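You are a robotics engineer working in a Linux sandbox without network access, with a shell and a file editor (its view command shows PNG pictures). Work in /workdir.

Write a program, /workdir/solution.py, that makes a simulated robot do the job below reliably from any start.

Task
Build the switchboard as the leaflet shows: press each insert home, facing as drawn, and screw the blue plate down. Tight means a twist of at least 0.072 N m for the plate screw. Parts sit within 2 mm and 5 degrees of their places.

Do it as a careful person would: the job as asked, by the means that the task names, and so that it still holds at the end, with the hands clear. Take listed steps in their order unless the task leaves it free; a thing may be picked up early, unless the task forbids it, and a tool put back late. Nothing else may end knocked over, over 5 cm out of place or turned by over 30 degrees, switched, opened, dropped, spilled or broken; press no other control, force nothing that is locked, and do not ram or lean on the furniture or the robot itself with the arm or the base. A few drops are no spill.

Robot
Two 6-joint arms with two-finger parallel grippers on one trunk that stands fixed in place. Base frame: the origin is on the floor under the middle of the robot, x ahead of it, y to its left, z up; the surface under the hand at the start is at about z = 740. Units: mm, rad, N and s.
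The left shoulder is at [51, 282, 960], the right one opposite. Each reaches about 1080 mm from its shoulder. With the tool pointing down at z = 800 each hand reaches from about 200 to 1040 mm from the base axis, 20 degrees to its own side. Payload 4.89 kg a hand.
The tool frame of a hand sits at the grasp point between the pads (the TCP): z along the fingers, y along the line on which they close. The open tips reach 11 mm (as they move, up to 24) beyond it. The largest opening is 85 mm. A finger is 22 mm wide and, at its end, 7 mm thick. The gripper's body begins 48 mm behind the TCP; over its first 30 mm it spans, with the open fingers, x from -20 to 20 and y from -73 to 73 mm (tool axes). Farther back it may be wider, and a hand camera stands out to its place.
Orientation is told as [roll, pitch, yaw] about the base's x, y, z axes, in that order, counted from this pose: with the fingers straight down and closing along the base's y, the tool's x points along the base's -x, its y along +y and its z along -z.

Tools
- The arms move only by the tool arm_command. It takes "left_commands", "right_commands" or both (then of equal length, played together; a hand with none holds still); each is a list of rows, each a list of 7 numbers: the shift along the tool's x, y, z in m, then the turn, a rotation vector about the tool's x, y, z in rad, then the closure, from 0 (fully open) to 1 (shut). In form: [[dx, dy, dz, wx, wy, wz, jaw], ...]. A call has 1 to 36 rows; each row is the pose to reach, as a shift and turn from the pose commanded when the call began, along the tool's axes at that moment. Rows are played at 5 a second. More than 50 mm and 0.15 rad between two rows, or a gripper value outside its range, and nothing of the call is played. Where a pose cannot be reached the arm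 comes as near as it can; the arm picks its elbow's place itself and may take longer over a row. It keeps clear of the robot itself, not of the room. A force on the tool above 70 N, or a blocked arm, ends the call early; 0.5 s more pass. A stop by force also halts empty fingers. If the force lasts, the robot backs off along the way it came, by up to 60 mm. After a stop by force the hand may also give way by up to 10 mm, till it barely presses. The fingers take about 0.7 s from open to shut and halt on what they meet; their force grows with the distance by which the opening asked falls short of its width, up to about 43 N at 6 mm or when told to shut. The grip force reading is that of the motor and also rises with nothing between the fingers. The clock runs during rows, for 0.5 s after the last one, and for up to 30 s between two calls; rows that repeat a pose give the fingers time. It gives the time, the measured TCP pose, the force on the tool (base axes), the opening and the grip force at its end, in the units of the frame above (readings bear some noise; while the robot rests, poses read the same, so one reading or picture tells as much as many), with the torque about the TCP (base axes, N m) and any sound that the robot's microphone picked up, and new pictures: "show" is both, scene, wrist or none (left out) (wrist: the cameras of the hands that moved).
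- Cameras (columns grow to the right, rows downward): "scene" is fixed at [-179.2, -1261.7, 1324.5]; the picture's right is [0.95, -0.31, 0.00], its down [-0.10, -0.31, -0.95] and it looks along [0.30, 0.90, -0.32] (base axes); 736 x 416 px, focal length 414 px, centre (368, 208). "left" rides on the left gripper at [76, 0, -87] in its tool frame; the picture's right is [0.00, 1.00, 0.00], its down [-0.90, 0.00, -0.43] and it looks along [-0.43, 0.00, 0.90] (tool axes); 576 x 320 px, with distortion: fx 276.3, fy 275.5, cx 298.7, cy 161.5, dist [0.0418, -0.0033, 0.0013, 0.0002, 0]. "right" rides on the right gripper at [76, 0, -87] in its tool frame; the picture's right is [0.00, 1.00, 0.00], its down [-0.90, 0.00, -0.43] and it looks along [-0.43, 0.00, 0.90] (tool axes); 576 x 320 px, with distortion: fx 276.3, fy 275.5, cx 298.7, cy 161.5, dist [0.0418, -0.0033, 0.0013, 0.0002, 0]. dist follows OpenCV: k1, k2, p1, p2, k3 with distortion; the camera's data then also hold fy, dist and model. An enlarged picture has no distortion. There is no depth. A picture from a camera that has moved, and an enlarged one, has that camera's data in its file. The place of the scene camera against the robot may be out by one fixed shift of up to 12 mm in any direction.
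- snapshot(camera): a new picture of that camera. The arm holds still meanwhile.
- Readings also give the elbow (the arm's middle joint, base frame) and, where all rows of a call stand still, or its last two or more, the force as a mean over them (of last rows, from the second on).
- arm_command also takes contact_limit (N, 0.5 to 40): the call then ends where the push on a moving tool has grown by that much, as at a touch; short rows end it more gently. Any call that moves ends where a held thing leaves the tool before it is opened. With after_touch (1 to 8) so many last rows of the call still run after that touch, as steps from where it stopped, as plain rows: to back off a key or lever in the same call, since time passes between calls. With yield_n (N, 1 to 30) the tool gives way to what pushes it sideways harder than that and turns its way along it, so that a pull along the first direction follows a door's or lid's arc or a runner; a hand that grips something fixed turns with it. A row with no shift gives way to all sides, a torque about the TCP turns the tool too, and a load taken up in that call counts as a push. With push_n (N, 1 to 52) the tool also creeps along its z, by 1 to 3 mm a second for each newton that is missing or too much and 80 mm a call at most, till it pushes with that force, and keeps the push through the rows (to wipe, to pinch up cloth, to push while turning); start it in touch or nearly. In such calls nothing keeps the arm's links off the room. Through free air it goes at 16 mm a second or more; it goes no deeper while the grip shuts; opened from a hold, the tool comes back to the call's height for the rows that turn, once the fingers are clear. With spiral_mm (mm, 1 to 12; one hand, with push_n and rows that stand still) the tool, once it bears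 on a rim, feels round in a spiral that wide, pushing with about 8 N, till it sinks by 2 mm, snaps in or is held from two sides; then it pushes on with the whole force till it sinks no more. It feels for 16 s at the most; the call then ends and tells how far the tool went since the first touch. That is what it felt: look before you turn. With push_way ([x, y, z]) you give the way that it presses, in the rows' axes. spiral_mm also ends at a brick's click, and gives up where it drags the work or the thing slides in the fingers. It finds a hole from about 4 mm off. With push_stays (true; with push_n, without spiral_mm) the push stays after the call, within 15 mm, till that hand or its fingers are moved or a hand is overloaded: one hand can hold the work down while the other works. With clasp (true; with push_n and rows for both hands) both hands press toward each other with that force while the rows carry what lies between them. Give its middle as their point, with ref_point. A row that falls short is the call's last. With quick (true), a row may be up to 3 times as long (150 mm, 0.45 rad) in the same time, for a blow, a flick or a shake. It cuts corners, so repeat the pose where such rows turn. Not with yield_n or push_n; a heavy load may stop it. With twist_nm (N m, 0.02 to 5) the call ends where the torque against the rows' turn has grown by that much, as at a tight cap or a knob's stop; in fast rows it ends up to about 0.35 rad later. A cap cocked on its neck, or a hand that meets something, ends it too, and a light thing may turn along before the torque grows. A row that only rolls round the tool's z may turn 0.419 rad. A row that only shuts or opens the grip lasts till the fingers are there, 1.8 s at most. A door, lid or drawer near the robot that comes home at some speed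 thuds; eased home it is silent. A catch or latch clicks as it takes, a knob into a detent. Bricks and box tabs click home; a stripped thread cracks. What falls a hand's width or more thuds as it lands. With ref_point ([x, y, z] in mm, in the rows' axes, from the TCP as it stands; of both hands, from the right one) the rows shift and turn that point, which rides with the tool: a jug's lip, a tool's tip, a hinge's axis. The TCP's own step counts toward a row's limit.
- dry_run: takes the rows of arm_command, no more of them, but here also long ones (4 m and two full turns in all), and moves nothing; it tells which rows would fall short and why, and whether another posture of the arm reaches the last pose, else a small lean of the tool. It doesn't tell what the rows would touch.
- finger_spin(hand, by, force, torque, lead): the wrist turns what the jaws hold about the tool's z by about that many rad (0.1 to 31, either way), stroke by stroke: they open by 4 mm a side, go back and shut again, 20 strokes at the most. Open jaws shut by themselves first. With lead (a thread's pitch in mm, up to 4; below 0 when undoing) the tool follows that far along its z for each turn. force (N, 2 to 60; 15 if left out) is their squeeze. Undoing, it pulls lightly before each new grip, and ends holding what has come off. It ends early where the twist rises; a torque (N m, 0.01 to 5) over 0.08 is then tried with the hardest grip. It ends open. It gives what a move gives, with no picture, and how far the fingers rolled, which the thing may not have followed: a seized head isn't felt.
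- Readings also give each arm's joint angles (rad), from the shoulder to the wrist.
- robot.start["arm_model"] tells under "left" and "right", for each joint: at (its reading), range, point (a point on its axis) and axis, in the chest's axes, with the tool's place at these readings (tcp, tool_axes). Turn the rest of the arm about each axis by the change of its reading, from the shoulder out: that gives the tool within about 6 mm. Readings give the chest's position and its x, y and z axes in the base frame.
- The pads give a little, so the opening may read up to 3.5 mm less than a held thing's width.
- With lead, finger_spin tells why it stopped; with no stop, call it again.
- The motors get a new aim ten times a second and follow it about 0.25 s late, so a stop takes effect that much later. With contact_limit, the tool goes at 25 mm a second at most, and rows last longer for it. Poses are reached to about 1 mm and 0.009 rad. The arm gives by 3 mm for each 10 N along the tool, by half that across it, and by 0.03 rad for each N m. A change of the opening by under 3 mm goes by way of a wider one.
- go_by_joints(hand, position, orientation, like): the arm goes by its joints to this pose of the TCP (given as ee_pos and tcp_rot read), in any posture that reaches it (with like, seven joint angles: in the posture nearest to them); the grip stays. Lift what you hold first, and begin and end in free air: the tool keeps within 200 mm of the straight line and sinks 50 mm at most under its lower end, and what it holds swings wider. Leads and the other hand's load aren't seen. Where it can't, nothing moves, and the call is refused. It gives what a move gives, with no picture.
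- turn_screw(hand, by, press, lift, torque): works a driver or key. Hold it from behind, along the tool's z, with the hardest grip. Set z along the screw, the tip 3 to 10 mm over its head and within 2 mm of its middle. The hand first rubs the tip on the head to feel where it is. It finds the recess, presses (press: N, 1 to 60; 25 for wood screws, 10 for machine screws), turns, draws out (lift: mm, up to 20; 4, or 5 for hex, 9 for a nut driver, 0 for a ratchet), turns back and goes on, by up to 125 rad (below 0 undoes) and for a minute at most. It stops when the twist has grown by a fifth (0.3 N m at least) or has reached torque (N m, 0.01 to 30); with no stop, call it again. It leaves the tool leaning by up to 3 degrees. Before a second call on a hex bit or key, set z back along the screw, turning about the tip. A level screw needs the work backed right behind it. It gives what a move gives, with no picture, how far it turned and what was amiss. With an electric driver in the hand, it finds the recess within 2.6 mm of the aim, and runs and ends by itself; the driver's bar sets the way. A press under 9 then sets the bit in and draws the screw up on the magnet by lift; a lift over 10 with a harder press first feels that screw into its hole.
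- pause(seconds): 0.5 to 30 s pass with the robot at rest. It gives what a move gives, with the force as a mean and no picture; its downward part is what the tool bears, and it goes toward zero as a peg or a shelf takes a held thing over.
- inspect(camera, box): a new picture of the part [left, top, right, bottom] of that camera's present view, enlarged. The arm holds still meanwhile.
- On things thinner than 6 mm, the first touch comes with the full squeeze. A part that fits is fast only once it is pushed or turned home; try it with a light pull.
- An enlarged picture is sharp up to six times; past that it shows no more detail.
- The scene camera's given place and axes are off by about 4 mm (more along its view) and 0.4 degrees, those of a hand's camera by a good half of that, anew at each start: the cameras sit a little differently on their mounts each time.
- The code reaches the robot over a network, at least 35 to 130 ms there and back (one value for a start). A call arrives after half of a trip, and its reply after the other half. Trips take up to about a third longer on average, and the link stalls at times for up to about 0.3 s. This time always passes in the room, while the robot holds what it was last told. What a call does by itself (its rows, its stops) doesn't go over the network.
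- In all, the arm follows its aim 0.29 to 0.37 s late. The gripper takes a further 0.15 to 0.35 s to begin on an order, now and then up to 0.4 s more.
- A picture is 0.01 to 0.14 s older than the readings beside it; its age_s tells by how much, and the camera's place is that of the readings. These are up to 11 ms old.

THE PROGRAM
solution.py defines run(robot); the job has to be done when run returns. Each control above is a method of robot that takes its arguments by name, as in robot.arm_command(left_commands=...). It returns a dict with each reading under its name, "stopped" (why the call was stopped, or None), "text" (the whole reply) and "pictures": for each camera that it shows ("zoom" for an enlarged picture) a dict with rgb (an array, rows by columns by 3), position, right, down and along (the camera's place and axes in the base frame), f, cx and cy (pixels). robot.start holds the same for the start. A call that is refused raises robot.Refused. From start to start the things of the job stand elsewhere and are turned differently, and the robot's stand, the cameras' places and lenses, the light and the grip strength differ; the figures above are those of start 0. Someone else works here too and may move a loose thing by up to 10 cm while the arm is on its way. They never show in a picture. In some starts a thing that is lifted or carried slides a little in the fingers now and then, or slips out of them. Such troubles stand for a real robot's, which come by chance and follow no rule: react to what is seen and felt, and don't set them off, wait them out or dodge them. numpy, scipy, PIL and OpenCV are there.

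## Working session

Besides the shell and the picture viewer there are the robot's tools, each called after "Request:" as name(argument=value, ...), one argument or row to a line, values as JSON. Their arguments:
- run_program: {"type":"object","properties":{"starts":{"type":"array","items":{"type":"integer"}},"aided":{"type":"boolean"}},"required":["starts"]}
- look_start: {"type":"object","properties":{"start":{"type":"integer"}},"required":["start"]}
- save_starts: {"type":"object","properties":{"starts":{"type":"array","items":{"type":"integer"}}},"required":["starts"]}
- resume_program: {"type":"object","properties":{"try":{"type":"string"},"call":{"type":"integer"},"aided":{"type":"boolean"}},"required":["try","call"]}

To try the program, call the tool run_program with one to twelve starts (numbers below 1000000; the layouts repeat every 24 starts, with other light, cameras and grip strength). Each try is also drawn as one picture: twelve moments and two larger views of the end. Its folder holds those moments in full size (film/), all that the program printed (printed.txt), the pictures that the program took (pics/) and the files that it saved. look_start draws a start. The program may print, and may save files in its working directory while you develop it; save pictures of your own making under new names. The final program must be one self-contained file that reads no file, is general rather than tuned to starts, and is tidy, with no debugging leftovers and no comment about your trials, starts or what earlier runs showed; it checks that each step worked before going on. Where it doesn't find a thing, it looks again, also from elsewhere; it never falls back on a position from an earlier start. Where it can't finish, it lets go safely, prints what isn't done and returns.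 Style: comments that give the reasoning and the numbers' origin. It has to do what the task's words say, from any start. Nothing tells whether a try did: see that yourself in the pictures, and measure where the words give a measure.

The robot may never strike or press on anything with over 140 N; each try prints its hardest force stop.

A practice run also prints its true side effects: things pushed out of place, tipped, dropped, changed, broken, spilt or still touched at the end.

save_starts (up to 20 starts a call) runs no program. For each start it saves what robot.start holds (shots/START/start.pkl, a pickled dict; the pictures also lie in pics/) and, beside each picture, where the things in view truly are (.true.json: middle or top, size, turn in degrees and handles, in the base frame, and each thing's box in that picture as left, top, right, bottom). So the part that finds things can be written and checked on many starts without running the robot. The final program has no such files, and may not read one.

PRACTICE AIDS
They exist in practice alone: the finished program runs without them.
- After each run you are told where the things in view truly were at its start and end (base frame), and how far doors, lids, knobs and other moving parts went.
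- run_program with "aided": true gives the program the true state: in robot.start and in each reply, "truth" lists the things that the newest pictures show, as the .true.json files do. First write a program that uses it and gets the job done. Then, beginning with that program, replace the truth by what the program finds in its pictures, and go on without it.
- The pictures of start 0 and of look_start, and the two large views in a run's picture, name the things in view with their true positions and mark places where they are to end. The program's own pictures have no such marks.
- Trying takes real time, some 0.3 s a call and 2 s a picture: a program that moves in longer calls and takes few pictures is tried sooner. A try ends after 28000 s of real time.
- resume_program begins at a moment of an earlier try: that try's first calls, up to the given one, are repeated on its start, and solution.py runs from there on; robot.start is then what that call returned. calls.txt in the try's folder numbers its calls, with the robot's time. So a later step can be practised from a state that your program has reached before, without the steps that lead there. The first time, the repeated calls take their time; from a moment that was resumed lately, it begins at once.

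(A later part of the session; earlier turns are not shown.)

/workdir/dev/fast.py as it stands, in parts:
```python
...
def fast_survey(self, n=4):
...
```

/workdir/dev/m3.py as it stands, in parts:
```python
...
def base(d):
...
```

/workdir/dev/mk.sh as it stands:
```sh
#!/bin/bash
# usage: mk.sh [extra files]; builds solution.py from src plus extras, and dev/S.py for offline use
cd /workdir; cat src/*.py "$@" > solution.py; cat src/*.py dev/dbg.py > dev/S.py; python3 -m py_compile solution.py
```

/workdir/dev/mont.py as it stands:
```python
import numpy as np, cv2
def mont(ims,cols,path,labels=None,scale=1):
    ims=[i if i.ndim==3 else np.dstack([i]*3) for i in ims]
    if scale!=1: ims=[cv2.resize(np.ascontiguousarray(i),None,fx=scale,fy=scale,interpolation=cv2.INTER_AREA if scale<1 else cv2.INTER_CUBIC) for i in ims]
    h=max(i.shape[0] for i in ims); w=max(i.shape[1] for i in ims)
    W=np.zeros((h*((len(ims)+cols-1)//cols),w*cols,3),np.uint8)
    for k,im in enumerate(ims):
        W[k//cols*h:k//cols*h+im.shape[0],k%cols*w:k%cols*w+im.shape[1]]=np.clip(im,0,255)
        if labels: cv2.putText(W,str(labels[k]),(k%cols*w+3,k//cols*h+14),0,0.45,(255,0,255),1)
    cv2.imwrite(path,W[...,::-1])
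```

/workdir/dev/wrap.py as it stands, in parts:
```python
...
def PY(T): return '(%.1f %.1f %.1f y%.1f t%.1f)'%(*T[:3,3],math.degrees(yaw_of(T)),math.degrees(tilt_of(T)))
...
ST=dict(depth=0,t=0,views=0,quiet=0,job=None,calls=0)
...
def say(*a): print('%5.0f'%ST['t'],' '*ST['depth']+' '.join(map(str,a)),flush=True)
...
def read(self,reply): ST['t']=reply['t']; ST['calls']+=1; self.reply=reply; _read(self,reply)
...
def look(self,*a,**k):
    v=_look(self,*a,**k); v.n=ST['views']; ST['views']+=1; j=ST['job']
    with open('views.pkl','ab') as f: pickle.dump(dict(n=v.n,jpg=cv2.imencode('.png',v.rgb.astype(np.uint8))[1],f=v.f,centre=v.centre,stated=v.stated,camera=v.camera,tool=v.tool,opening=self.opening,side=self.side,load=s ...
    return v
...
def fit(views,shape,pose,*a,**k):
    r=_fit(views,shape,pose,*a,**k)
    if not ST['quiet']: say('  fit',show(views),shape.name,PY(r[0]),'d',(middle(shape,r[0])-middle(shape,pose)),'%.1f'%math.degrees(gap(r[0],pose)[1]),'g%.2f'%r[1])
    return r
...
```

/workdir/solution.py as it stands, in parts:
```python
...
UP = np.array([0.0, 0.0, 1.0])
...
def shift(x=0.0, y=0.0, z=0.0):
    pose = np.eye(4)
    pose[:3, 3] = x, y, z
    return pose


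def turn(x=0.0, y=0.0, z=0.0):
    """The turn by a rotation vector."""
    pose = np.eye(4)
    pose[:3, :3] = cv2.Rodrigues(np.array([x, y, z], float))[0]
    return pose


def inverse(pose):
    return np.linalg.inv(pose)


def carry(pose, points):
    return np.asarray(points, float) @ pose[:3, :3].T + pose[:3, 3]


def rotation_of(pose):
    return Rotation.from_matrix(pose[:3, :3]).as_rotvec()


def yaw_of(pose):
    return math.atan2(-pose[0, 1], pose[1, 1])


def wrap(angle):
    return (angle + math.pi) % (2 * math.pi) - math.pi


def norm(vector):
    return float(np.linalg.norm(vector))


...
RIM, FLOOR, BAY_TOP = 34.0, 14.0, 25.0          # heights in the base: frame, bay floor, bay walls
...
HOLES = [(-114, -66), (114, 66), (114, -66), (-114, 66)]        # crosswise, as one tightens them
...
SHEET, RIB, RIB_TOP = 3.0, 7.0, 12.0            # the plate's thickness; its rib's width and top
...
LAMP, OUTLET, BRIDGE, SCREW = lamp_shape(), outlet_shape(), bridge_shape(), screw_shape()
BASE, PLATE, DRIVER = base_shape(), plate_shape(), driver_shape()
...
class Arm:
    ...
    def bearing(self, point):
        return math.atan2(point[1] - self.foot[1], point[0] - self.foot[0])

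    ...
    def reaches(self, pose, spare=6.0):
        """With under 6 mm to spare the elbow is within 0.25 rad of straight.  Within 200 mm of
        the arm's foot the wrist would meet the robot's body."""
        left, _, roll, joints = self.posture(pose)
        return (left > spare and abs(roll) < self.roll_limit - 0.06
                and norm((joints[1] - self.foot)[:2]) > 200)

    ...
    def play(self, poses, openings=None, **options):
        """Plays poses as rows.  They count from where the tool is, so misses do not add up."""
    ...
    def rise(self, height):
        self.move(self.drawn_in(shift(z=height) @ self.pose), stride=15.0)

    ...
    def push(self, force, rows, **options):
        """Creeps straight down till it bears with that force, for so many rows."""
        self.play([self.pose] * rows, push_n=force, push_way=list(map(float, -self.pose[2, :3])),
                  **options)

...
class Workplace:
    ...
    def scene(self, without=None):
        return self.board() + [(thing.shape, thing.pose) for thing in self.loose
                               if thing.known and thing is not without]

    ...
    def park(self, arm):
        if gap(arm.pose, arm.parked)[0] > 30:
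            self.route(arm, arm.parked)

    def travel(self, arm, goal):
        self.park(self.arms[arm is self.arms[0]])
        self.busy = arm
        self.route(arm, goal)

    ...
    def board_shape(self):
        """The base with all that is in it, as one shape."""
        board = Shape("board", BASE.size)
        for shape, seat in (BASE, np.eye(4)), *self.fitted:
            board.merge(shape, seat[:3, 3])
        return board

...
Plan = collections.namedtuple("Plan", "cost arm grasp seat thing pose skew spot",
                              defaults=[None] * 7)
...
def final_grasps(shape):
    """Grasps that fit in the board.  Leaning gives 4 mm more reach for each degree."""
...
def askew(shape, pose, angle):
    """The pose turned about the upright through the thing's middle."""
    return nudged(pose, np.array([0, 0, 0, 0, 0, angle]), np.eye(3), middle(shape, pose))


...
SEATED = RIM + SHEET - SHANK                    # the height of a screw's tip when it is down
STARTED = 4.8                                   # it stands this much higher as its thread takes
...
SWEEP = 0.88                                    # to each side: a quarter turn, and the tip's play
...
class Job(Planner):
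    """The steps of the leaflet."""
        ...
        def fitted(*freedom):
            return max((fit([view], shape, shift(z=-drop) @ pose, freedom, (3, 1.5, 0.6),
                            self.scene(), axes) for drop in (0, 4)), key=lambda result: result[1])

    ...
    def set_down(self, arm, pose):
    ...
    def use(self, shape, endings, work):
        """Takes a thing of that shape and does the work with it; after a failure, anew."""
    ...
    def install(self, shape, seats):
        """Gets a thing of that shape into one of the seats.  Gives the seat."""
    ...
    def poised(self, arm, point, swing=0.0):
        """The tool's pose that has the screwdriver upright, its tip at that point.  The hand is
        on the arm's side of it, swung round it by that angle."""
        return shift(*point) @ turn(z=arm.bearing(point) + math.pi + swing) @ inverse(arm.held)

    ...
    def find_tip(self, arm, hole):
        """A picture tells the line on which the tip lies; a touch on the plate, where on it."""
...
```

```bash
cd /workdir; for d in runs/029*; do echo == $d; grep -n " K " $d/out.txt | cut -c1-230 | head -30; done
```

```text
== runs/029_start13
106:  282  K () 5.8 tip[0.6 0.1 5.8] F[-0.6 -0.5  7.2] tw0.023   swing -0.88 [(149.0, 775.0)] [ 73.9  -0.5 105. ] (713.3 -236.8 739.7 y-91.9 t0.0)
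111:  295  K () 5.9 tip[ 0.2 -0.2  5.9] F[-0.1  0.3  8.2] tw0.008   swing -0.87 [(53.0, 775.0)] [ 74.6  -0.7 104.4] (713.3 -236.9 739.7 y-92.0 t0.0)
116:  307  K () 5.6 tip[ 0.5 -0.1  5.6] F[ 0.1 -0.9  6.8] tw-0.001   swing -0.88 [(-36.0, 775.0)] [ 75.1  -0.7 104. ] (713.5 -236.8 739.7 y-92.0 t0.0)
121:  319  K () 5.6 tip[-0.1  0.1  5.6] F[-1.6 -0.3  8.1] tw0.010   swing -0.88 [(-127.0, 775.0)] [ 75.7  -0.4 103.4] (713.3 -236.4 739.7 y-92.1 t0.0)
126:  330  K () 6.1 tip[ 0.2 -1.   6.1] F[-1.9  0.1  9. ] tw0.039   swing -0.88 [(146.0, 775.0)] [ 76.5  -0.8 102.6] (713.6 -236.4 739.7 y-92.2 t0.0)
131:  344  K () 5.9 tip[-0.3 -0.5  5.9] F[0.2 0.7 5.2] tw0.050   swing -0.87 [(54.0, 774.0)] [ 78.   -0.3 101.2] (713.5 -236.8 739.7 y-92.2 t0.0)
136:  356  K () 6.2 tip[ 0.1 -0.5  6.2] F[-1.2  0.4  7.1] tw0.007   swing -0.88 [(-35.0, 774.0)] [ 78.8  -0.3 100.4] (713.9 -237.3 739.7 y-92.3 t0.0)
141:  368  K () 6.3 tip[-0.5 -0.3  6.3] F[-1.1  2.2  6.8] tw-0.005   swing -0.88 [(-122.0, 774.0)] [80.3  0.3 98.8] (713.6 -237.3 739.7 y-92.3 t0.0)
146:  382  K () 6.3 tip[-0.4 -0.7  6.3] F[-1.   1.8  7.2] tw-0.001   swing -0.88 [(-126.0, 774.0)] [81.4  0.1 97.7] (713.6 -237.8 739.7 y-92.3 t0.0)
151:  394  K () 6.8 tip[ 0.5 -0.5  6.8] F[-2.2  0.8  9. ] tw-0.007   swing -0.88 [(-128.0, 774.0)] [82.8 -0.4 96.1] (713.9 -238.2 739.7 y-92.4 t0.0)
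156:  406  K () 7.1 tip[-0.3 -0.7  7.1] F[-1.5  1.5  8.5] tw0.028   swing -0.88 [(-127.0, 774.0)] [84.6  0.1 94.1] (713.8 -238.3 739.7 y-92.4 t0.0)
161:  419  K () 7.5 tip[-0.4 -1.   7.5] F[-1.6  1.5  5.3] tw0.030   swing -0.88 [(-127.0, 774.0)] [86.2 -0.1 92.1] (713.4 -239.0 739.7 y-92.4 t0.0)
166:  431  K () 7.9 tip[-0.1 -1.1  7.9] F[0.2 3.1 8.1] tw0.021   swing -0.88 [(-130.0, 774.0)] [89.   0.2 88.3] (713.5 -239.1 739.7 y-92.4 t0.0)
171:  444  K () 8.6 tip[-0.1 -1.3  8.6] F[1.7 3.3 4. ] tw-0.003   swing -0.87 [(-131.0, 774.0)] [92.5  0.4 83.3] (713.9 -239.1 739.7 y-92.4 t0.0)
176:  455  K () 9.1 tip[ 4.2 -3.8  9.3] F[1.8 6.1 8.1] tw0.016   swing -0.88 [] [95.8  0.2 77.7] (714.5 -239.1 739.7 y-92.4 t0.0)
181:  468  K () 9.5 tip[-4.2 -1.7  9.6] F[-0.4  5.8  6.3] tw0.026   swing -0.88 [] [97.8 -1.7 73.7] (714.5 -239.1 739.7 y-92.4 t0.0)
== runs/029_start5
107:  254  K () 5.5 tip[3.  1.5 5.5] F[-0.8 -2.1  7.4] tw-0.024   swing -0.88 [(177.0, 775.0)] [ 72.8  -2.4 105. ] (808.5 -51.2 740.4 y-97.3 t0.0)
112:  266  K () 5.7 tip[3.  0.9 5.7] F[-1.2 -2.9  7.4] tw0.033   swing -0.88 [(79.0, 775.0)] [ 73.6  -3.3 104.2] (808.8 -50.3 740.4 y-97.3 t0.0)
117:  278  K () 5.8 tip[2.5 0.4 5.8] F[-0.9 -3.1  8. ] tw-0.004   swing -0.88 [(-10.0, 775.0)] [ 74.7  -3.3 103.2] (809.0 -46.9 740.4 y-97.3 t0.0)
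122:  290  K () 5.9 tip[2.4 0.1 5.9] F[ 0.1 -3.7  7.2] tw0.085   swing -0.88 [(-98.0, 775.0)] [ 75.5  -3.1 102.4] (808.8 -43.9 740.4 y-97.3 t0.0)
127:  302  K () 6.0 tip[2.5 0.6 6. ] F[-1.9 -2.8  7.3] tw0.027   swing -0.88 [(170.0, 775.0)] [ 77.1  -3.3 100.8] (808.6 -42.2 740.4 y-97.2 t0.0)
132:  315  K () 6.2 tip[2.8 1.  6.2] F[-1.  -2.5  7. ] tw0.009   swing -0.88 [(170.0, 775.0)] [78.7 -2.8 99.3] (807.2 -39.5 740.4 y-97.2 t0.0)
137:  327  K () 6.7 tip[2.6 0.1 6.7] F[ 0.3 -1.   6.8] tw-0.014   swing -0.87 [(169.0, 775.0)] [80.8 -2.4 97. ] (806.4 -36.0 740.4 y-97.2 t0.0)
142:  340  K () 7.0 tip[2.7 0.7 7. ] F[-1.  -2.6  8.1] tw0.033   swing -0.88 [(169.0, 775.0)] [83.  -2.6 94.5] (805.9 -34.0 740.4 y-97.2 t0.0)
147:  353  K () 7.4 tip[ 2.5 -0.2  7.4] F[-1.4 -1.2  7.4] tw0.010   swing -0.88 [(170.0, 775.0)] [85.5 -2.6 91.3] (805.7 -32.4 740.4 y-97.2 t0.0)
152:  366  K () 7.8 tip[ 2.  -0.2  7.8] F[ 0.5 -0.1  6.9] tw-0.021   swing -0.88 [(171.0, 775.0)] [88.  -2.7 88. ] (805.7 -32.4 740.4 y-97.2 t0.0)
157:  379  K () 8.3 tip[ 2.5 -0.3  8.4] F[-0.8 -1.   6.2] tw0.022   swing -0.88 [(170.0, 775.0)] [91.2 -2.5 83.3] (805.7 -32.4 740.4 y-97.2 t0.0)
162:  392  K () 8.8 tip[2.5 0.5 9.1] F[ 0.6 -0.7  5.6] tw0.011   swing -0.88 [] [94.8 -1.9 77.2] (805.7 -32.4 740.4 y-97.2 t0.0)
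167:  404  K () 9.6 tip[5.7 0.6 9.6] F[-0.6  0.6  7.6] tw0.001   swing -0.87 [] [98.6 -2.2 69.4] (805.7 -32.4 740.4 y-97.2 t0.0)
== runs/029_start8
107:  283  K () 5.4 tip[1.2 1.4 5.4] F[ 0.7 -0.2  7.6] tw0.004   swing -0.88 [(-129.0, 775.0)] [ 72.2   1.4 107.2] (683.9 -189.9 739.1 y-90.2 t0.0)
112:  296  K () 5.6 tip[1.8 0.9 5.6] F[-1.7 -0.5  7.6] tw-0.012   swing -0.88 [(142.0, 775.0)] [ 71.4   0.6 107.9] (684.6 -189.7 739.1 y-90.4 t0.0)
117:  308  K () 5.5 tip[1.  0.6 5.5] F[-1.  -1.2  6.6] tw0.006   swing -0.88 [(52.0, 775.0)] [ 71.6   0.2 107.7] (684.3 -189.7 739.1 y-90.5 t0.0)
122:  320  K () 5.5 tip[ 0.3 -0.3  5.5] F[0.2 0.3 8.1] tw0.014   swing -0.88 [(-37.0, 775.0)] [ 72.1   0.5 107.3] (684.4 -189.6 739.1 y-90.6 t0.0)
127:  333  K () 5.6 tip[0.  0.5 5.6] F[ 1.  -0.1  6.3] tw0.021   swing -0.88 [(-128.0, 775.0)] [ 72.2   1.1 107.2] (684.2 -189.6 739.1 y-90.6 t0.0)
132:  346  K () 5.3 tip[0.7 0.9 5.3] F[ 0.4 -0.6  5.3] tw-0.037   swing -0.88 [(142.0, 774.0)] [ 72.4   0.9 107.1] (684.3 -189.7 739.1 y-90.7 t0.0)
137:  359  K () 5.3 tip[0.3 0.5 5.3] F[-1.3 -0.6  7.6] tw0.051   swing -0.88 [(52.0, 774.0)] [ 72.8   1.2 106.7] (684.2 -189.4 739.1 y-90.7 t0.0)
142:  371  K () 5.0 tip[-0.2 -0.4  5. ] F[-0.5  1.6  8.7] tw0.004   swing -0.88 [(-38.0, 774.0)] [ 73.8   1.3 105.8] (684.1 -189.6 739.1 y-90.8 t0.0)
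147:  385  K () 5.2 tip[-0.8  0.2  5.2] F[1.3 0.1 7.8] tw0.006   swing -0.88 [(-128.0, 774.0)] [ 74.3   2.  105.3] (683.8 -189.5 739.1 y-90.9 t0.0)
152:  397  K () 5.1 tip[-0.7 -0.1  5.1] F[0.6 1.6 8.2] tw-0.046   swing -0.88 [(142.0, 774.0)] [ 75.2   1.7 104.5] (683.6 -190.0 739.1 y-90.9 t0.0)
157:  411  K () 5.2 tip[-0.3  0.5  5.2] F[-1.   0.1  8.4] tw0.009   swing -0.88 [(52.0, 773.0)] [ 75.6   1.5 104.1] (683.8 -189.6 739.1 y-91.0 t0.0)
162:  424  K () 5.0 tip[-0.8 -0.4  5. ] F[0.5 1.5 6. ] tw-0.004   swing -0.88 [(-38.0, 773.0)] [ 76.9   1.5 102.9] (683.7 -189.9 739.1 y-91.0 t0.0)
167:  435  K () 5.1 tip[0.5 0.6 5.1] F[-1.6  1.3  8.4] tw-0.011   swing -0.88 [(-128.0, 773.0)] [ 77.7   1.2 102.1] (683.3 -190.4 739.1 y-91.1 t0.0)
172:  448  K () 5.0 tip[0.6 0.2 5. ] F[0.4 0.7 6.1] tw0.007   swing -0.88 [(142.0, 773.0)] [79.9  0.5 99.9] (683.3 -190.5 739.1 y-91.1 t0.0)
177:  459  K () 5.0 tip[ 0.6 -0.7  5. ] F[1.7 0.8 7.4] tw-0.027   swing -0.88 [(52.0, 773.0)] [81.7  1.1 97.9] (683.4 -190.2 739.1 y-91.2 t0.0)
182:  472  K () 5.1 tip[0.1 0.4 5.1] F[0.7 0.3 7.7] tw-0.012   swing -0.88 [(-38.0, 773.0)] [83.2  1.3 96.2] (682.6 -191.1 739.1 y-91.2 t0.0)
187:  485  K () 5.3 tip[0.8 1.2 5.3] F[-0.5 -0.3  6.5] tw0.031   swing -0.88 [(-128.0, 772.0)] [84.4  1.1 94.8] (682.3 -191.3 739.1 y-91.3 t0.0)
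192:  498  K () 5.5 tip[ 0.9 -0.1  5.5] F[-0.4  2.   6.7] tw0.025   swing -0.87 [(140.0, 772.0)] [87.5  0.7 90.8] (681.7 -191.8 739.1 y-91.3 t0.0)
197:  510  K () 5.8 tip[ 0.4 -0.4  5.8] F[0.6 0.5 6.3] tw-0.003   swing -0.87 [(50.0, 772.0)] [89.8  0.9 87.6] (681.0 -192.2 739.1 y-91.4 t0.0)
202:  522  K () 5.8 tip[ 1.8 -1.   5.8] F[2.5 2.8 5.1] tw-0.054   swing -0.88 [(-41.0, 772.0)] [92.5  1.2 83.5] (680.3 -192.2 739.1 y-91.4 t0.0)
207:  536  K () -6.1 tip[ 1.9 -0.8 -6.1] F[ 0.4  0.4 -0.4] tw-0.049 : the torque grew by  swing -0.28 [(-51.0, 772.0)] [96.8  0.8 75.9] (678.6 -193.1 739.1 y-91.4 t0.0)
212:  547  K () -0.8 tip[-0.9  2.  -0.8] F[0.2 0.2 0.1] tw0.026  the torque grew by   swing 0.09 [(-51.0, 772.0)] [95.   0.4 79.3] (678.3 -193.1 739.1 y-91.5 t0.0)
217:  558  K () -6.8 tip[-0.1  2.5 -6.8] F[-0.9  0.7 -0.8] tw-0.033 : the torque grew by  swing -0.28 [(-51.0, 772.0)] [94.6  0.4 80. ] (678.3 -193.5 739.1 y-91.6 t0.0)
222:  568  K (0.2, 8) -21.9 tip[ -0.4   0.8 -21.9] F[ 1.7 -0.6 -0.4] tw-0.037   swing -0.87 [(-52.0, 772.0)] [94.4  0.6 80.4] (678.2 -193.5 739.1 y-91.7 t0.0)
227:  581  K (0.2, 8) -33.4 tip[ -1.3   1.8 -33.4] F[ 2.9 -1.   2.3] tw0.024   swing -0.88 [(-52.0, 772.0)] [92.5  1.  83.5] (678.2 -193.5 739.1 y-91.7 t0.0)
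232:  595  K (0.3, 8) -33.2 tip[ -3.2   2.3 -33.2] F[1.  0.9 8. ] tw0.018   swing -0.89 [(-52.0, 772.0)] [90.3  0.8 86.9] (678.2 -193.5 739.1 y-91.7 t0.0)
237:  609  K (0.3, 15) -36.8 tip[ -4.8   2.5 -36.8] F[-0.4  2.8 12. ] tw0.059   swing -0.88 [(-52.0, 772.0)] [87.8  1.  90.4] (678.2 -193.5 739.1 y-91.7 t0.0)
285:  691  K () 1.6 tip[0.6 0.9 1.6] F[-1.2 -1.9  7.1] tw0.020   swing -0.88 [(-125.0, 772.0)] [ 70.9   1.8 107.9] (676.9 -192.8 738.9 y-93.5 t0.0)
290:  704  K () 1.6 tip[0.3 1.  1.6] F[-1.7 -0.9  9.1] tw-0.009   swing -0.88 [(145.0, 771.0)] [ 70.4   1.1 108.4] (676.9 -193.5 738.9 y-93.7 t0.0)
295:  716  K () 1.6 tip[0.1 0.6 1.6] F[-0.2 -0.6  8.1] tw-0.010   swing -0.88 [(54.0, 771.0)] [ 70.1   1.2 108.6] (677.2 -193.3 738.9 y-93.9 t0.0)
```

```bash
cd /workdir; sed -n '80,135p' runs/029_start5/out.txt | cut -c1-230; cat src/30_vision.py
```

```text
  204 < install -> (-114.0 -66.0 21.0 y50.3 t0.0) 
  204 > use screwdriver  
  204  < plan screwdriver [Plan(0.00 right None w26  seat(0.0 0.0 0.0 y-0.0 t0.0))] 0.00 -> Plan(3.73 right screwdriver(818.4 -441.6 745.2 y-11.5 t86.4) w26 [694.1 -417.3 766.9 y169 l0.79] seat(0.0 0.0 0.0 y-0.0 t0.0)) 
  204  > pick Plan(3.73 right screwdriver(818.4 -441.6 745.2 y-11.5 t86.4) w26 [694.1 -417.3 766.9 y169 l0.79] seat(0.0 0.0 0.0 y-0.0 t0.0))
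  211     rec [v35] screwdriver (819.8 -442.0 745.1 y-11.4 t86.4) d [ 1.6  0.2 -0. ] 0.3 g0.76
  221   < servo (695.3 -420.5 766.9 y177.2 t134.8) 0.60 0.02 -> None [-0.5 -0.2 -0.1]
  221     fit [v36] screwdriver (818.9 -441.7 745.1 y-11.5 t86.4) d [-0.8  0.4  0. ] 0.1 g0.93
  221   < servo (694.4 -420.1 766.9 y177.1 t134.8) 1.00 0.04 -> None [ 0.4 -0.6 -0.1]
  223   < grip 0 -> None tq0.02 [694.6 -420.5 767.4 y177 l0.80] F[0.8 0.3 1.4] w27.2  
  223     fit [v37] screwdriver (821.3 -424.7 746.1 y-2.0 t86.9) d [ 0.2  0.3 -0. ] 0.7 g0.83
  224   < comes_up right -> True 
  227  > find_tip right [-114.  -66.   37.]
  236   > check_driver right
  236      fit [v38] screwdriver (756.2 54.8 822.0 y-145.6 t1.2) d [0.6 0.2 0.9] 0.9 g0.73
  236      fit [v38] screwdriver (756.2 54.8 822.0 y-145.6 t1.0) d [0.8 0.3 0.9] 4.8 g0.74
  236      fit [v38] screwdriver (756.2 54.7 822.1 y-145.6 t1.4) d [0.1 0.  1. ] 2.9 g0.73
  236      fit [v38] screwdriver (759.5 56.9 817.9 y-145.6 t3.5) d [0.2 0.1 1.6] 3.3 g0.11
  236      fit [v38] screwdriver (746.8 48.4 816.6 y-145.6 t4.9) d [-0.  -0.1  0.2] 1.1 g0.02
  236      fit [v38] screwdriver (759.6 57.0 817.9 y-145.6 t3.6) d [ 0.  -0.   1.6] 0.7 g0.10
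  236      fit [v39] board (808.9 -52.6 740.4 y-97.4 t0.0) d [-0.3 -0.3  0.9] 0.2 g0.82
  236   < track_board [v39] -> True (808.9 -52.6 740.4 y-97.4 t0.0)
  242     fit [v40] screwdriver (756.7 54.3 777.4 y-145.7 t0.2) d [ 0.1  0.2 -0. ] 0.0 g0.95
  242     fit [v40] board (808.6 -52.3 740.4 y-97.4 t0.0) d [-0.3  0.3 -0. ] 0.0 g0.85
  247    fit [v41] screwdriver (758.7 67.5 789.1 y-94.1 t1.2) d [0. 0. 0.] 1.2 g0.96
  247    fit [v41] board (808.5 -51.2 740.4 y-97.3 t0.0) d [-0.1  1.1  0. ] 0.0 g0.86
  248  < servo (756.5 54.7 915.3 y85.5 t138.3) 0.60 0.05 3 -> None [ 0.2 -0.2  0.6]
  250  < push 8.00 6 -> None tq-0.01 [756.2 55.2 911.1 y85 l0.72] F[-1.8  0.9  7.5] w27.2  
  254  K () 5.5 tip[3.  1.5 5.5] F[-0.8 -2.1  7.4] tw-0.024   swing -0.88 [(177.0, 775.0)] [ 72.8  -2.4 105. ] (808.5 -51.2 740.4 y-97.3 t0.0)
  258    fit [v42] screwdriver (757.7 71.1 784.5 y-94.4 t0.4) d [0. 0. 0.] 0.8 g0.95
  258    fit [v42] board (808.8 -50.3 740.4 y-97.3 t0.0) d [0.3 0.9 0. ] 0.1 g0.87
  260  < servo (756.8 55.3 915.1 y85.6 t137.6) 0.60 0.05 3 -> None [ 0.1  0.5 -0.2]
  262  < push 8.00 6 -> None tq0.04 [756.9 55.5 909.7 y86 l0.74] F[-2.  -0.6  8.1] w26.8  
  266  K () 5.7 tip[3.  0.9 5.7] F[-1.2 -2.9  7.4] tw0.033   swing -0.88 [(79.0, 775.0)] [ 73.6  -3.3 104.2] (808.8 -50.3 740.4 y-97.3 t0.0)
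  270    fit [v43] screwdriver (757.9 73.9 784.5 y-94.4 t0.4) d [0. 0. 0.] 0.9 g0.96
  270    fit [v43] board (809.0 -46.9 740.4 y-97.3 t0.0) d [0.2 3.4 0. ] 0.0 g0.86
  272  < servo (757.1 58.4 914.9 y85.8 t136.8) 0.60 0.05 3 -> None [-0.5  0.2  0.2]
  274  < push 8.00 6 -> None tq0.00 [756.9 58.5 909.6 y86 l0.76] F[-1.3  0.2  6.9] w26.8  
  278  K () 5.8 tip[2.5 0.4 5.8] F[-0.9 -3.1  8. ] tw-0.004   swing -0.88 [(-10.0, 775.0)] [ 74.7  -3.3 103.2] (809.0 -46.9 740.4 y-97.3 t0.0)
  282    fit [v44] screwdriver (757.7 77.7 783.7 y-94.5 t0.6) d [-0.  0.  0.] 0.6 g0.95
  282    fit [v44] board (808.8 -43.9 740.4 y-97.3 t0.0) d [-0.2  3.   0. ] 0.0 g0.78
  284  < servo (756.8 61.2 914.7 y86.0 t136.1) 0.60 0.05 3 -> None [-0.4  0.  -0.4]
  286  < push 8.00 6 -> None tq0.00 [756.8 60.6 909.5 y86 l0.77] F[-0.2  1.1  6. ] w26.8  
  290  K () 5.9 tip[2.4 0.1 5.9] F[ 0.1 -3.7  7.2] tw0.085   swing -0.88 [(-98.0, 775.0)] [ 75.5  -3.1 102.4] (808.8 -43.9 740.4 y-97.3 t0.0)
  294    fit [v45] screwdriver (757.3 79.0 784.2 y-94.0 t0.5) d [0. 0. 0.] 1.2 g0.95
  294    fit [v45] board (808.6 -42.2 740.4 y-97.2 t0.0) d [-0.3  1.7  0. ] 0.0 g0.76
  296  < servo (756.5 62.3 914.4 y86.1 t134.9) 0.60 0.05 3 -> None [ 0.1  0.2 -0.4]
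  298  < push 8.00 6 -> None tq0.01 [756.8 62.3 909.4 y86 l0.79] F[-1.3  1.2  5.4] w26.8  
  302  K () 6.0 tip[2.5 0.6 6. ] F[-1.9 -2.8  7.3] tw0.027   swing -0.88 [(170.0, 775.0)] [ 77.1  -3.3 100.8] (808.6 -42.2 740.4 y-97.2 t0.0)
  306    fit [v46] screwdriver (755.8 80.7 784.3 y-94.0 t0.8) d [0. 0. 0.] 1.3 g0.96
  306    fit [v46] board (807.2 -39.5 740.4 y-97.2 t0.0) d [-1.4  2.7  0. ] 0.0 g0.77
  310  < servo (755.0 64.5 914.0 y86.3 t133.7) 0.60 0.05 3 -> None [ 0.4  0.2 -0. ]
  312  < push 8.00 6 -> None tq0.01 [755.4 64.3 909.2 y86 l0.80] F[-1.2 -0.8  6.9] w26.8  
  315  K () 6.2 tip[2.8 1.  6.2] F[-1.  -2.5  7. ] tw0.009   swing -0.88 [(170.0, 775.0)] [78.7 -2.8 99.3] (807.2 -39.5 740.4 y-97.2 t0.0)
  319    fit [v47] screwdriver (755.1 83.2 785.4 y-93.6 t0.7) d [0. 0. 0.] 1.8 g0.96
  319    fit [v47] board (806.4 -36.0 740.4 y-97.2 t0.0) d [-0.7  3.5  0. ] 0.0 g0.73
  322  < servo (754.1 67.3 913.4 y86.6 t131.9) 0.60 0.05 3 -> None [-0.4  0.1 -0.4]


# ----------------------------------------------------------------------------------- vision

class View:
    """A picture without distortion, the camera's pose, and what the hand hides in it."""

    def __init__(self, picture, in_hand):
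        self.rgb = picture["rgb"].astype(np.float32)
        self.height, self.width = self.rgb.shape[:2]
        self.f, self.centre = picture["f"], np.array([picture["cx"], picture["cy"]])
        self.stated = camera_pose(picture)
        self.in_hand = in_hand                  # shapes, with their poses in the tool's frame

    def place(self, camera, tool):
        self.camera, self.tool = camera, tool
        self.blinds = [(shape, tool @ pose) for shape, pose in self.in_hand]
        return self

    def pixels(self, points):
        local = (points - self.camera[:3, 3]) @ self.camera[:3, :3]
        return self.centre + self.f * local[..., :2] / np.maximum(local[..., 2:], 1.0)

    def rays(self, pixels):
        local = np.c_[(pixels - self.centre) / self.f, np.ones(len(pixels))]
        return local @ self.camera[:3, :3].T / np.linalg.norm(local, axis=1)[:, None]

    def inside(self, pixels, margin=2):
        size = np.array([self.width, self.height])
        return ((pixels > margin) & (pixels < size - 1 - margin)).all(-1)

    def colours(self, pixels):
        return cv2.remap(self.rgb, pixels.astype(np.float32), None, cv2.INTER_LINEAR,
                         borderMode=cv2.BORDER_REPLICATE)

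    def scale(self, point):
        """Pixels to the mm at that point."""
        return self.f / max((point - self.camera[:3, 3]) @ self.camera[:3, 2], 1.0)


def camera_pose(picture):
    axes = np.array([picture["right"], picture["down"], picture["along"]], float).T
    pose = shift(*picture["position"])
    pose[:3, :3] = Rotation.from_matrix(axes).as_matrix()
    return pose


def render(scene, eye, rays):
    """Depth and colour along rays through a scene, which is a list of (shape, pose)."""
    depth, colour = np.full(len(rays), np.inf), np.tile(BENCH, (len(rays), 1))
    for shape, pose in scene:
        line = middle(shape, pose) - eye
        near = np.flatnonzero((rays @ line) ** 2 > line @ line - norm(shape.size) ** 2 / 4)
        if len(near):
            far, shade = shape.cast(carry(inverse(pose), eye), rays[near] @ pose[:3, :3],
                                    pose[2, :3])
            nearer = far < depth[near]
            depth[near[nearer]], colour[near[nearer]] = far[nearer], shade[nearer]
    return depth, colour


class Edges:
    """The edges of a thing that a view should show.

    The step of colour that the model gives for an edge picks that edge out from shadows and
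    from its neighbours, which step another way.
    """

    STEP = 0.5                                  # px between samples across an edge

    def __init__(self, view, shape, pose, others=()):
        eye = view.camera[:3, 3]
        own_eye = carry(inverse(pose), eye)
        points, tangents = shape.outline(own_eye)
        # Marks lie inside the outline, on faces that look up; they blur when seen at a graze.
        marks = (abs(points[:, :2]) < shape.size[:2] / 2 - 1.2).all(1) & (points[:, 2] > FOOT + 2)
        grazed = (own_eye - points)[:, 2] < 0.3 * np.linalg.norm(own_eye - points, axis=1)
        if shape is DRIVER:                     # its handle looks much alike from both ends
            marks, grazed = points[:, 2] < BIT + 1, False
        shown = view.inside(view.pixels(carry(pose, points))) & ~(marks & grazed)
        points, tangents = points[shown], tangents[shown]
        world = carry(pose, points)
        at = view.pixels(world)
        along = view.pixels(carry(pose, points + 0.1 * tangents)) - at
        along /= np.linalg.norm(along, axis=1)[:, None] + 1e-9
        across = along[:, ::-1] * [-1, 1]
        # Rays right beside the edge tell whether it shows; rays 1.5 px off, whether it stands
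        # clear of other edges.
        probes = np.vstack([at + k * across for k in (-0.05, 0.05, -1.5, 1.5)])
        depth, colour = render([(shape, pose), *others, *view.blinds], eye, view.rays(probes))
        depth, colour = depth.reshape(4, -1), colour.reshape(4, -1, 3)
        step, wider = colour[1] - colour[0], colour[3] - colour[2]
        strength = np.linalg.norm(step, axis=1)
        sooner = 2.5 if shape is DRIVER else 0.7        # a ray meets a thick rod before its flank
        keep = ((depth[:2].min(0) > np.linalg.norm(world - eye, axis=1) - sooner) & (strength > 0.3)
                & (np.linalg.norm(step - wider, axis=1) < 0.5 * strength))
        # Turn each normal toward the brighter side, so that one number takes up the blur's bias.
        bright = np.where(step[keep].sum(1) > 0, 1.0, -1.0)[:, None]
        self.view, self.scale = view, view.scale(middle(shape, pose))
        self.points, self.marks, self.at = points[keep], marks[shown][keep], at[keep]
        self.across, self.step = across[keep] * bright, step[keep] * bright / strength[keep, None]
        # A step that only comes from shading may vanish in other light, so it counts for less.
        self.trust = np.minimum(strength[keep], 1.0) ** 2

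    def match(self, reach):
        """Picks for each edge the steepest slope within reach of where it should be."""
        self.reach = reach = max(2.0, reach * self.scale)
        self.found, self.weight = self.at, self.trust
        if len(self.at):
            offsets = np.arange(-round(reach) - 3, round(reach) + 3.1, self.STEP)
            line = self.at[:, None] + offsets[:, None] * self.across[:, None]
            along = self.across[:, None, ::-1] * [-1, 1]
            seen = sum(self.view.colours(line + k * along) for k in (-1, 0, 1)) / 3
            slope = gaussian_filter1d((seen * self.step[:, None]).sum(2), 1.8, axis=1,
                                      order=1) / self.STEP
            inner, offsets = slope[:, 1:-1], offsets[1:-1]
            peak = (inner >= slope[:, :-2]) & (inner > slope[:, 2:]) & (abs(offsets) <= reach)
            worth = np.where(peak, inner * np.exp(-(offsets / reach) ** 2), 0)
            best, index = worth.argmax(1), np.arange(len(slope))
            a, b, c = (slope[index, best + k] for k in range(3))
            offset = offsets[best] + self.STEP * (a - c) / (2 * np.minimum(a - 2 * b + c, -1e-6))
            self.found = self.at + np.clip(offset, -99, 99)[:, None] * self.across
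            # Grain gives slopes up to about 3 grey levels a pixel; from 15 on an edge is plain.
            self.weight = np.where(worth.max(1) > 0, np.clip((b - 3) / 12, 0, 1), 0) * self.trust
        return self

    def misses(self, pose):
        return ((self.view.pixels(carry(pose, self.points)) - self.found) * self.across).sum(1)


def nudged(pose, change, axes, pivot):
    """The pose shifted along and turned about the given axes, through the point pivot."""
    return (shift(*(pivot + axes @ change[:3])) @ turn(*(axes @ change[3:6]))
            @ shift(*-pivot) @ pose)


def sweep(views, shape, pose, reach, swing, others=()):
    """Tries a grid of shifts and turns on the bench; gives the pose with the most edges met."""
    pivot, steps = middle(shape, pose), np.linspace(-1, 1, 17 if swing else 41)
    turns = np.linspace(-swing, swing, 7) if swing else [0.0]
    grid = np.array(list(itertools.product(reach * steps, reach * steps, turns)), np.float32)
    votes = np.zeros(len(grid))
    for view in views:
        edges = Edges(view, shape, pose, others)
        some = slice(None, None, len(edges.at) // 120 + 1)
        if len(edges.at):
            at, moves = edges.at[some], []
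            for change in np.eye(6)[[0, 1, 5]] * 0.01:
                moved = carry(nudged(pose, change, np.eye(3), pivot), edges.points[some])
                moves.append((view.pixels(moved) - at) / 0.01)
            spots = np.tensordot(grid, np.float32(moves), 1) + np.float32(at)
            blur = max(0.9, reach / len(steps) * edges.scale)
            smooth = cv2.GaussianBlur(view.rgb, (0, 0), blur) * blur / 2
            slope = sum(np.einsum("gnc,nc->gn", cv2.remap(
                cv2.Sobel(smooth, -1, 1 - axis, axis, ksize=1), spots, None, cv2.INTER_LINEAR),
                np.float32(edges.step * edges.across[:, [axis]])[some]) for axis in (0, 1))
            votes += slope.clip(-8, 20) @ edges.trust[some] * some.step
    # Where the edges leave a way open, the least shift wins.
    x, y, yaw = grid[np.argmax((votes + 1) * (1 - 0.03 * np.hypot(*grid.T[:2]) / reach))]
    return nudged(pose, np.array([x, y, 0, 0, 0, yaw]), np.eye(3), pivot)


def strictly(marks, outline):
    """The inserts share their outlines, so marks that should show and do not spoil the grade."""
    return outline * np.interp(marks, [0, 0.2, 0.45, 0.9], [0, 0.3, 0.8, 1])


def mildly(marks, outline):
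    """For a thing that is known already; the hand's shadow may dim its marks."""
    return (marks + outline) / 2


def fit(views, shape, pose, freedom, reaches=(2.5, 1.2, 0.6), others=(), axes=np.eye(3),
        judge=mildly):
    """Lays a shape's edges on those in the views.  Gives its pose and a grade from 0 to 1.

    freedom is how far it is expected to be off, along and about the axes.  The grade is what
    judge makes of two shares of edges met: that of its marks and that of its outline.
    """
    start, pivot = pose, middle(shape, pose)
    freedom = np.append(freedom, 0.3)           # last: the blur's bias in px
    change = np.zeros(7)
    fine = {SCREW: 0.68, DRIVER: 1.6}.get(shape, 1.0)   # edges close together; a rough model
    for reach in reaches:
        edges = [Edges(view, shape, pose, others).match(reach * fine) for view in views]
        weight = np.concatenate([[]] + [edge.weight for edge in edges])
        if weight.sum() < 2:
            return pose, 0.0

        def misses(change):
            moved = nudged(start, change * freedom, axes, pivot)
            return np.concatenate([edge.misses(moved) for edge in edges]) - change[6] * freedom[6]

        slack = max(0.5, edges[0].reach / 5)
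        for _ in range(4):                      # Gauss-Newton, with Cauchy weights against strays
            miss = misses(change)
            slopes = np.array([misses(change + 1e-3 * e) - miss for e in np.eye(7)]).T / 1e-3
            weighted = slopes.T * weight / (1 + (miss / slack) ** 2)
            change -= np.linalg.solve(weighted @ slopes + np.eye(7), weighted @ miss + change)
        pose = nudged(start, change * freedom, axes, pivot)
    trust, marks = (np.concatenate([getattr(edge, name) for edge in edges])
                    for name in ("trust", "marks"))
    close = np.concatenate([np.full(len(edge.at), max(1.0, 0.55 * fine * edge.scale))
                            for edge in edges])
    met = trust * (abs(misses(change)) < close) * (weight > 0.15 * trust)
    # Marks that are out of sight count as half met; an outline that is out of sight, as missed.
    return pose, judge((met[marks].sum() + 1) / (trust[marks].sum() + 2),
                       met[~marks].sum() / (trust[~marks].sum() + 1))
```

```bash
cd /workdir; grep -h "< calibrate" runs/029*/out.txt runs/028*/out.txt | cut -c1-200; grep -h "check_hold" runs/029_start5/out.txt runs/029_start8/out.txt  runs/029_start13/out.txt | cut -c1-200; cat dev/v1.py dev/dbg.py; ls runs/029_start5
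```

```text
   35 < calibrate -> None (array([-2.8,  0.6, -1.3, -0.2,  0.4, -0.1]), array([ 0. ,  0. , -0.3]), '(713.1 -235.8 740.0 y-92.0 t0.0)')
   32 < calibrate -> None (array([ 1.5, -1.7,  4.8, -0.3,  0.3, -0.5]), array([0. , 0. , 0.7]), '(806.0 -52.0 740.0 y-97.6 t0.0)')
   35 < calibrate -> None (array([ 0.8, -0.7, -2.7, -0. ,  0.2, -0.4]), array([ 0. ,  0. , -1.2]), '(684.4 -189.4 740.0 y-90.3 t0.0)')
   32 < calibrate -> None (array([ 1.7, -1.4,  4.6, -0.3,  0.3, -0.4]), array([0. , 0. , 0.4]), '(806.0 -52.0 740.0 y-97.7 t0.0)')
   36 < calibrate -> None (array([ 0.8, -0.4, -2.7,  0. ,  0.2, -0.4]), array([ 0. ,  0. , -1.2]), '(684.4 -189.4 740.0 y-90.4 t0.0)')
  152    < check_hold right -> None [ 0.6 -0.2 30.  -0.1  0.4 -0.6]
  188    < check_hold right -> None [ 0.5 -0.2 37.9  0.   0.  -0. ]
  415    < check_hold right -> None [ 98.6  -2.2  69.4  98.4  -1.7 150.5]
  446   < check_hold right -> None [ 150.4    1.    26.6 -122.4   -0.6 -131.4]
  161    < check_hold right -> None [ 0.2 -0.4 29.8  0.3  0.  -0.3]
  211    < check_hold right -> None [-0.4 -0.1 37.6 -0.   0.  -0. ]
  619    ! check_hold it has swung in the fingers
  622    < check_hold right -> None [  64.9    1.3  114.4  -55.7   -0.6 -171.1]
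  161    < check_hold right -> None [ 0.6 -0.  29.4 -0.2  0.4 -0.4]
  206    < check_hold right -> None [  1.   -0.3  38.   -0.   -0.  180. ]
  481    < check_hold right -> None [ 97.8  -1.7  73.7  94.6  -1.5 152.5]
  521   < check_hold right -> None [ 149.8    0.7   32.7 -122.6   -0.2 -131.6]
import sys; sys.path.insert(0,'dev')
from S import *
from mont import mont
# usage: v1.py folder out cols scale n...
V=load_run(sys.argv[1]); ns=[int(a) for a in sys.argv[5:]]
ims=[cv2.imdecode(V[n]['jpg'],1) for n in ns]
print([i.shape for i in ims])
mont(ims,int(sys.argv[3]),sys.argv[2],['v%d'%n for n in ns],float(sys.argv[4]))


# ---- dev helpers
import pickle, time
np.set_printoptions(suppress=True, precision=2, linewidth=200)
def draw(view, shape, pose, others=(), s=2, reach=1.0, im=None):
    if im is None: im = cv2.resize(view.rgb.astype(np.uint8), None, fx=s, fy=s, interpolation=cv2.INTER_CUBIC)
    e = Edges(view, shape, pose, others).match(reach)
    for a, b, w in zip(e.at, e.found, e.weight):
        if w > 0.1: cv2.circle(im, tuple(np.round((b + 0.5) * s - 0.5).astype(int)), 1, (255, 0, 0), -1)
        cv2.circle(im, tuple(np.round((a + 0.5) * s - 0.5).astype(int)), 1, (0, 255, 0), -1)
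    return im
NAMES = {'wooden switchboard base': BASE, 'blue face plate': PLATE, 'three pin socket': SOCKET, 'iron regulator': REGULATOR, 'fuse base': FUSE_BASE, 'red main switch': MAIN_SWITCH, 'cream switch': SWITCH, 'green pilot lamp': LAMP, 'black charging outlet': OUTLET, 'white fuse bridge': BRIDGE, 'plate screw': SCREW, 'DRV': DRIVER}
def true_things(T): return [(NAMES[t['name']], on_table(*t['centre'][:2], math.radians(t['yaw']))) for t in T if t['name'] in NAMES]
def P6(T): return np.r_[T[:3, 3], np.degrees(rotation_of(T))].round(2)
def load_view(d, opening=None):
    v = View.__new__(View); v.rgb = d['rgb'].astype(np.float32); v.height, v.width = v.rgb.shape[:2]
    v.f, v.centre, v.stated, v.camera, v.tool = d['f'], d['centre'], d['stated'], d['camera'], d['tool']
    w = d.get('opening', 85) if opening is None else opening
    v.blinds = [(finger_shape(w), v.tool)] if v.tool is not None else []
    return v
def truth_of(s):
    import json
    return true_things(json.load(open('/workdir/shots/%d/pics/000_left.true.json'%(s%24)))['things'])
def truth_all(s,L=()):
    import json; T={}
    for c in 'left','right','scene':
        for t in json.load(open('/workdir/shots/%d/pics/000_%s.true.json'%(s%24,c)))['things']: T[t['name'],tuple(t['centre'])]=t
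    for n,d in L:
        if n=='survey':
            for t in d['truth']: T[t['name'],tuple(t['centre'])]=t
    return true_things(T.values())

BY={s.name:s for s in NAMES.values()}
def load_run(folder):
    V=[]
    with open(folder+'/views.pkl','rb') as f:
        while True:
            try: d=pickle.load(f)
            except Exception: break
            V.append(d)
    return V
def view_of(d):
    v=load_view(dict(d,rgb=cv2.imdecode(d['jpg'],1))); v.scene=[(BY[n],p) for n,p in d['scene']]; v.n=d['n']; return v
bench.npz
calls.txt
film
film.png
out.txt
pics
printed.txt
solution.py
views.pkl
```

```bash
cd /workdir; python3 dev/v1.py runs/029_start5 /tmp/a.png 3 0.7 37 38 39 40 41 43
```

```text
[(320, 576, 3), (320, 576, 3), (320, 576, 3), (320, 576, 3), (320, 576, 3), (320, 576, 3)]
```

View /tmp/a.png

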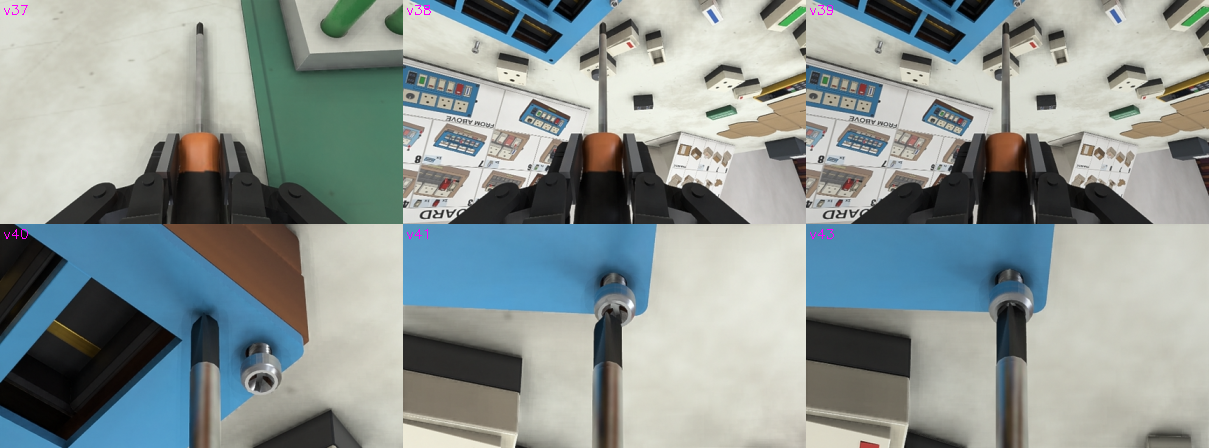

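```bash
cd /workdir; cat > dev/xg.py <<'EOF'

# ---- dev: strokes with the side-held driver, variants
def _build(self):
    self.park(self.arms[1]); fast_survey(self, 4)
    arm = self.arms[0]; robot = arm.robot
    listed = [t['centre'] for t in robot.start['truth'] if t['name'] == 'plate screw']
    self.install(PLATE, [shift(z=RIM)])
    keep = [t for t in self.loose if t.shape is SCREW and any(norm(t.pose[:2, 3] - c[:2]) < 10 for c in listed)]
    if keep: self.loose = keep + [t for t in self.loose if t.shape is not SCREW]
    free = sorted([shift(x, y, SEATED) for x, y in HOLES], key=lambda s: norm(((self.base @ s)[:3, 3] - arm.foot)[:2]))
    self.install(SCREW, [free[2]])
    seat = self.fitted[1][1]; hx, hy = seat[:2, 3]; hole = np.array([hx, hy, RIM + SHEET])
    def truth():
        T = robot.snapshot(camera=arm.side)['truth']; p = (self.base @ seat)[:2, 3]
        return [(t['yaw'], t['centre'][2]) for t in T if t['name'] == 'plate screw' and norm(np.array(t['centre'][:2]) - p) < 12]
    def twist():
        tip = arm.load.pose[:3, 3]; return arm.reply['right_ft_torque'][2] + np.cross((arm.pose[:3, 3] - tip) / 1000, arm.force)[2]
    def heard(): return [l for l in arm.text.split('\n') if l.startswith(('heard', 'the '))] or ''
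    G = {}
    def rows(point, start, end):
        return [self.poised(arm, point, s) for s in np.linspace(start, end, math.ceil(abs(end - start) / arm.SWING) + 1)]
    def stroke(variant, press=8.0, tw=0.14):
        swing = wrap(yaw_of(arm.load.pose) - arm.bearing(arm.load.pose[:3, 3]) - math.pi)
        point = G['S'] + 7 * UP
        arm.play([shift(z=10) @ arm.pose] * 2 + rows(point + 3.5 * UP, swing, SWEEP) + rows(point + 3.5 * UP, SWEEP, SWEEP))
        hov = arm.load.pose[:3, 3] - point
        # monitor
        ST['quiet'] += 1
        pose = arm.load.pose; view = arm.look(pose[None, :3, 3], 28)
        seen, g1 = fit([view], DRIVER, pose, (3, 3, 0.01, 0, 0, 0), (3, 1.5, 0.5), self.scene(), pose[:3, :3], lambda m, o: m)
        view.blinds.append((DRIVER, seen))
        self.base, g2 = fit([view], self.board_shape(), self.base, (1, 1, 0.01, 0, 0, 0.002))
        ST['quiet'] -= 1
        dt = (inverse(pose) @ seen)[:2, 3]; dS = (carry(self.base, hole) - G['S'])[:2]
        if G.get('n', 0) == 0: point[:2] = carry(self.base, hole)[:2]
        G['n'] = G.get('n', 0) + 1
        for _ in range(3):
            way = point - arm.load.pose[:3, 3]
            if norm(way[:2]) < 0.6: break
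            arm.play([shift(*0.7 * way) @ arm.pose] * 2)
        down = list(map(float, -arm.pose[2, :3]))
        arm.push(press, 6, **({'yield_n': 1} if variant != 'A' else {}))
        A, FA = arm.pose, arm.force; start = arm.load.pose[:3, 3]; dA = start - point
        poses = [shift(*start) @ turn(z=-a) @ shift(*-start) @ arm.pose for a in np.linspace(0, 2 * SWEEP, 14)[1:]]
        opts = dict(push_n=press, push_way=list(map(float, -arm.pose[2, :3])), twist_nm=tw)
        if variant in 'BC': opts['yield_n'] = 1
        if variant == 'C':
            R = [[0., 0., 0., *map(float, rotation_of(inverse(arm.pose) @ p)), 1.0] for p in poses]
            arm.read(robot.arm_command(right_commands=R, ref_point=list(map(float, arm.held[:3, 3])), **opts)); arm.load.pose = arm.pose @ arm.held
        else: arm.play(poses, **opts)
        B, FB, stop, hd, twe = arm.pose, arm.force, arm.stopped, heard(), twist()
        end = arm.load.pose[:3, 3]; R = (B @ inverse(A))[:3, :3]; ang = rotation_of(B @ inverse(A))
        e = np.zeros(2)
        if abs(ang[2]) > 1:
            e = np.linalg.solve(np.eye(2) - R[:2, :2], (end - start)[:2])    # at A, world
            c = e * min(0.7, 1.5 / norm(e))
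            arm.held = inverse(A) @ shift(*c, 0) @ A @ arm.held; arm.load.pose = arm.pose @ arm.held
            e = (A @ arm.held)[:2, :2].T @ e
        if variant == 'D': arm.push(press, 4, yield_n=1)
        G['S'] = arm.load.pose[:3, 3].copy()
        h = G['S'][2] - self.base[2, 3] - hole[2]
        self.fitted[1] = SCREW, shift(hx, hy, SEATED + np.clip(h - 0.5, 0, STARTED))
        say('K', variant, press, tw, 'h%.1f' % h, 'hov', hov, 'seen-tip', dt, 'seen-S', dS, 'dA', dA, 'FA', FA, 'FB', FB, 'F', arm.force[:2], 'e', e, 'ang', np.degrees(ang), 'tw%.2f' % twe, stop[30:50], hd, truth(), arm.held[:3, 3], PY(self.base)[1:-6])
        return h, 'torque' in stop
    def work(arm, _):
        home = arm.load.pose
        arm.rise(130); stops = 0
        def anew():
            self.find_tip(arm, hole); G['n'] = 0; G['S'] = carry(self.base, hole + (self.fitted[1][1][2, 3] - SEATED + 0.5) * UP)
        anew()
        for k in range(36):
            h, stop = stroke('ADBC'[(k // 4) % 4] if k < 16 else 'D')
            if not -1 < h < 7.5: arm.rise(30); anew()
            stops = (stops + 1) * stop
            if stops == 3: break
        for tw, pr in (0.2, 8), (0.2, 8), (0.3, 8), (0.3, 15), (0.45, 20), (0.6, 30): stroke('D', pr, tw)
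        arm.rise(150)
        pose = next(p for p in (askew(DRIVER, home, a) for a in (0, .1, -.1, .2, -.2, .3, -.3)) if arm.reaches(p @ inverse(arm.held)))
        self.travel(arm, shift(z=130) @ pose @ inverse(arm.held)); self.check_hold = self.check_driver; self.set_down(arm, shift(z=-12) @ pose)
    self.TRIES = 1
    self.use(DRIVER, lambda: [Plan(0.0, arm, final_grasps(DRIVER)[0], np.eye(4))], work)
Job.build=_build
EOF
dev/mk.sh dev/wrap.py dev/fast.py dev/xg.py; python3 -c "import ast;ast.parse(open('solution.py').read())"
```

```text
(no output)
```

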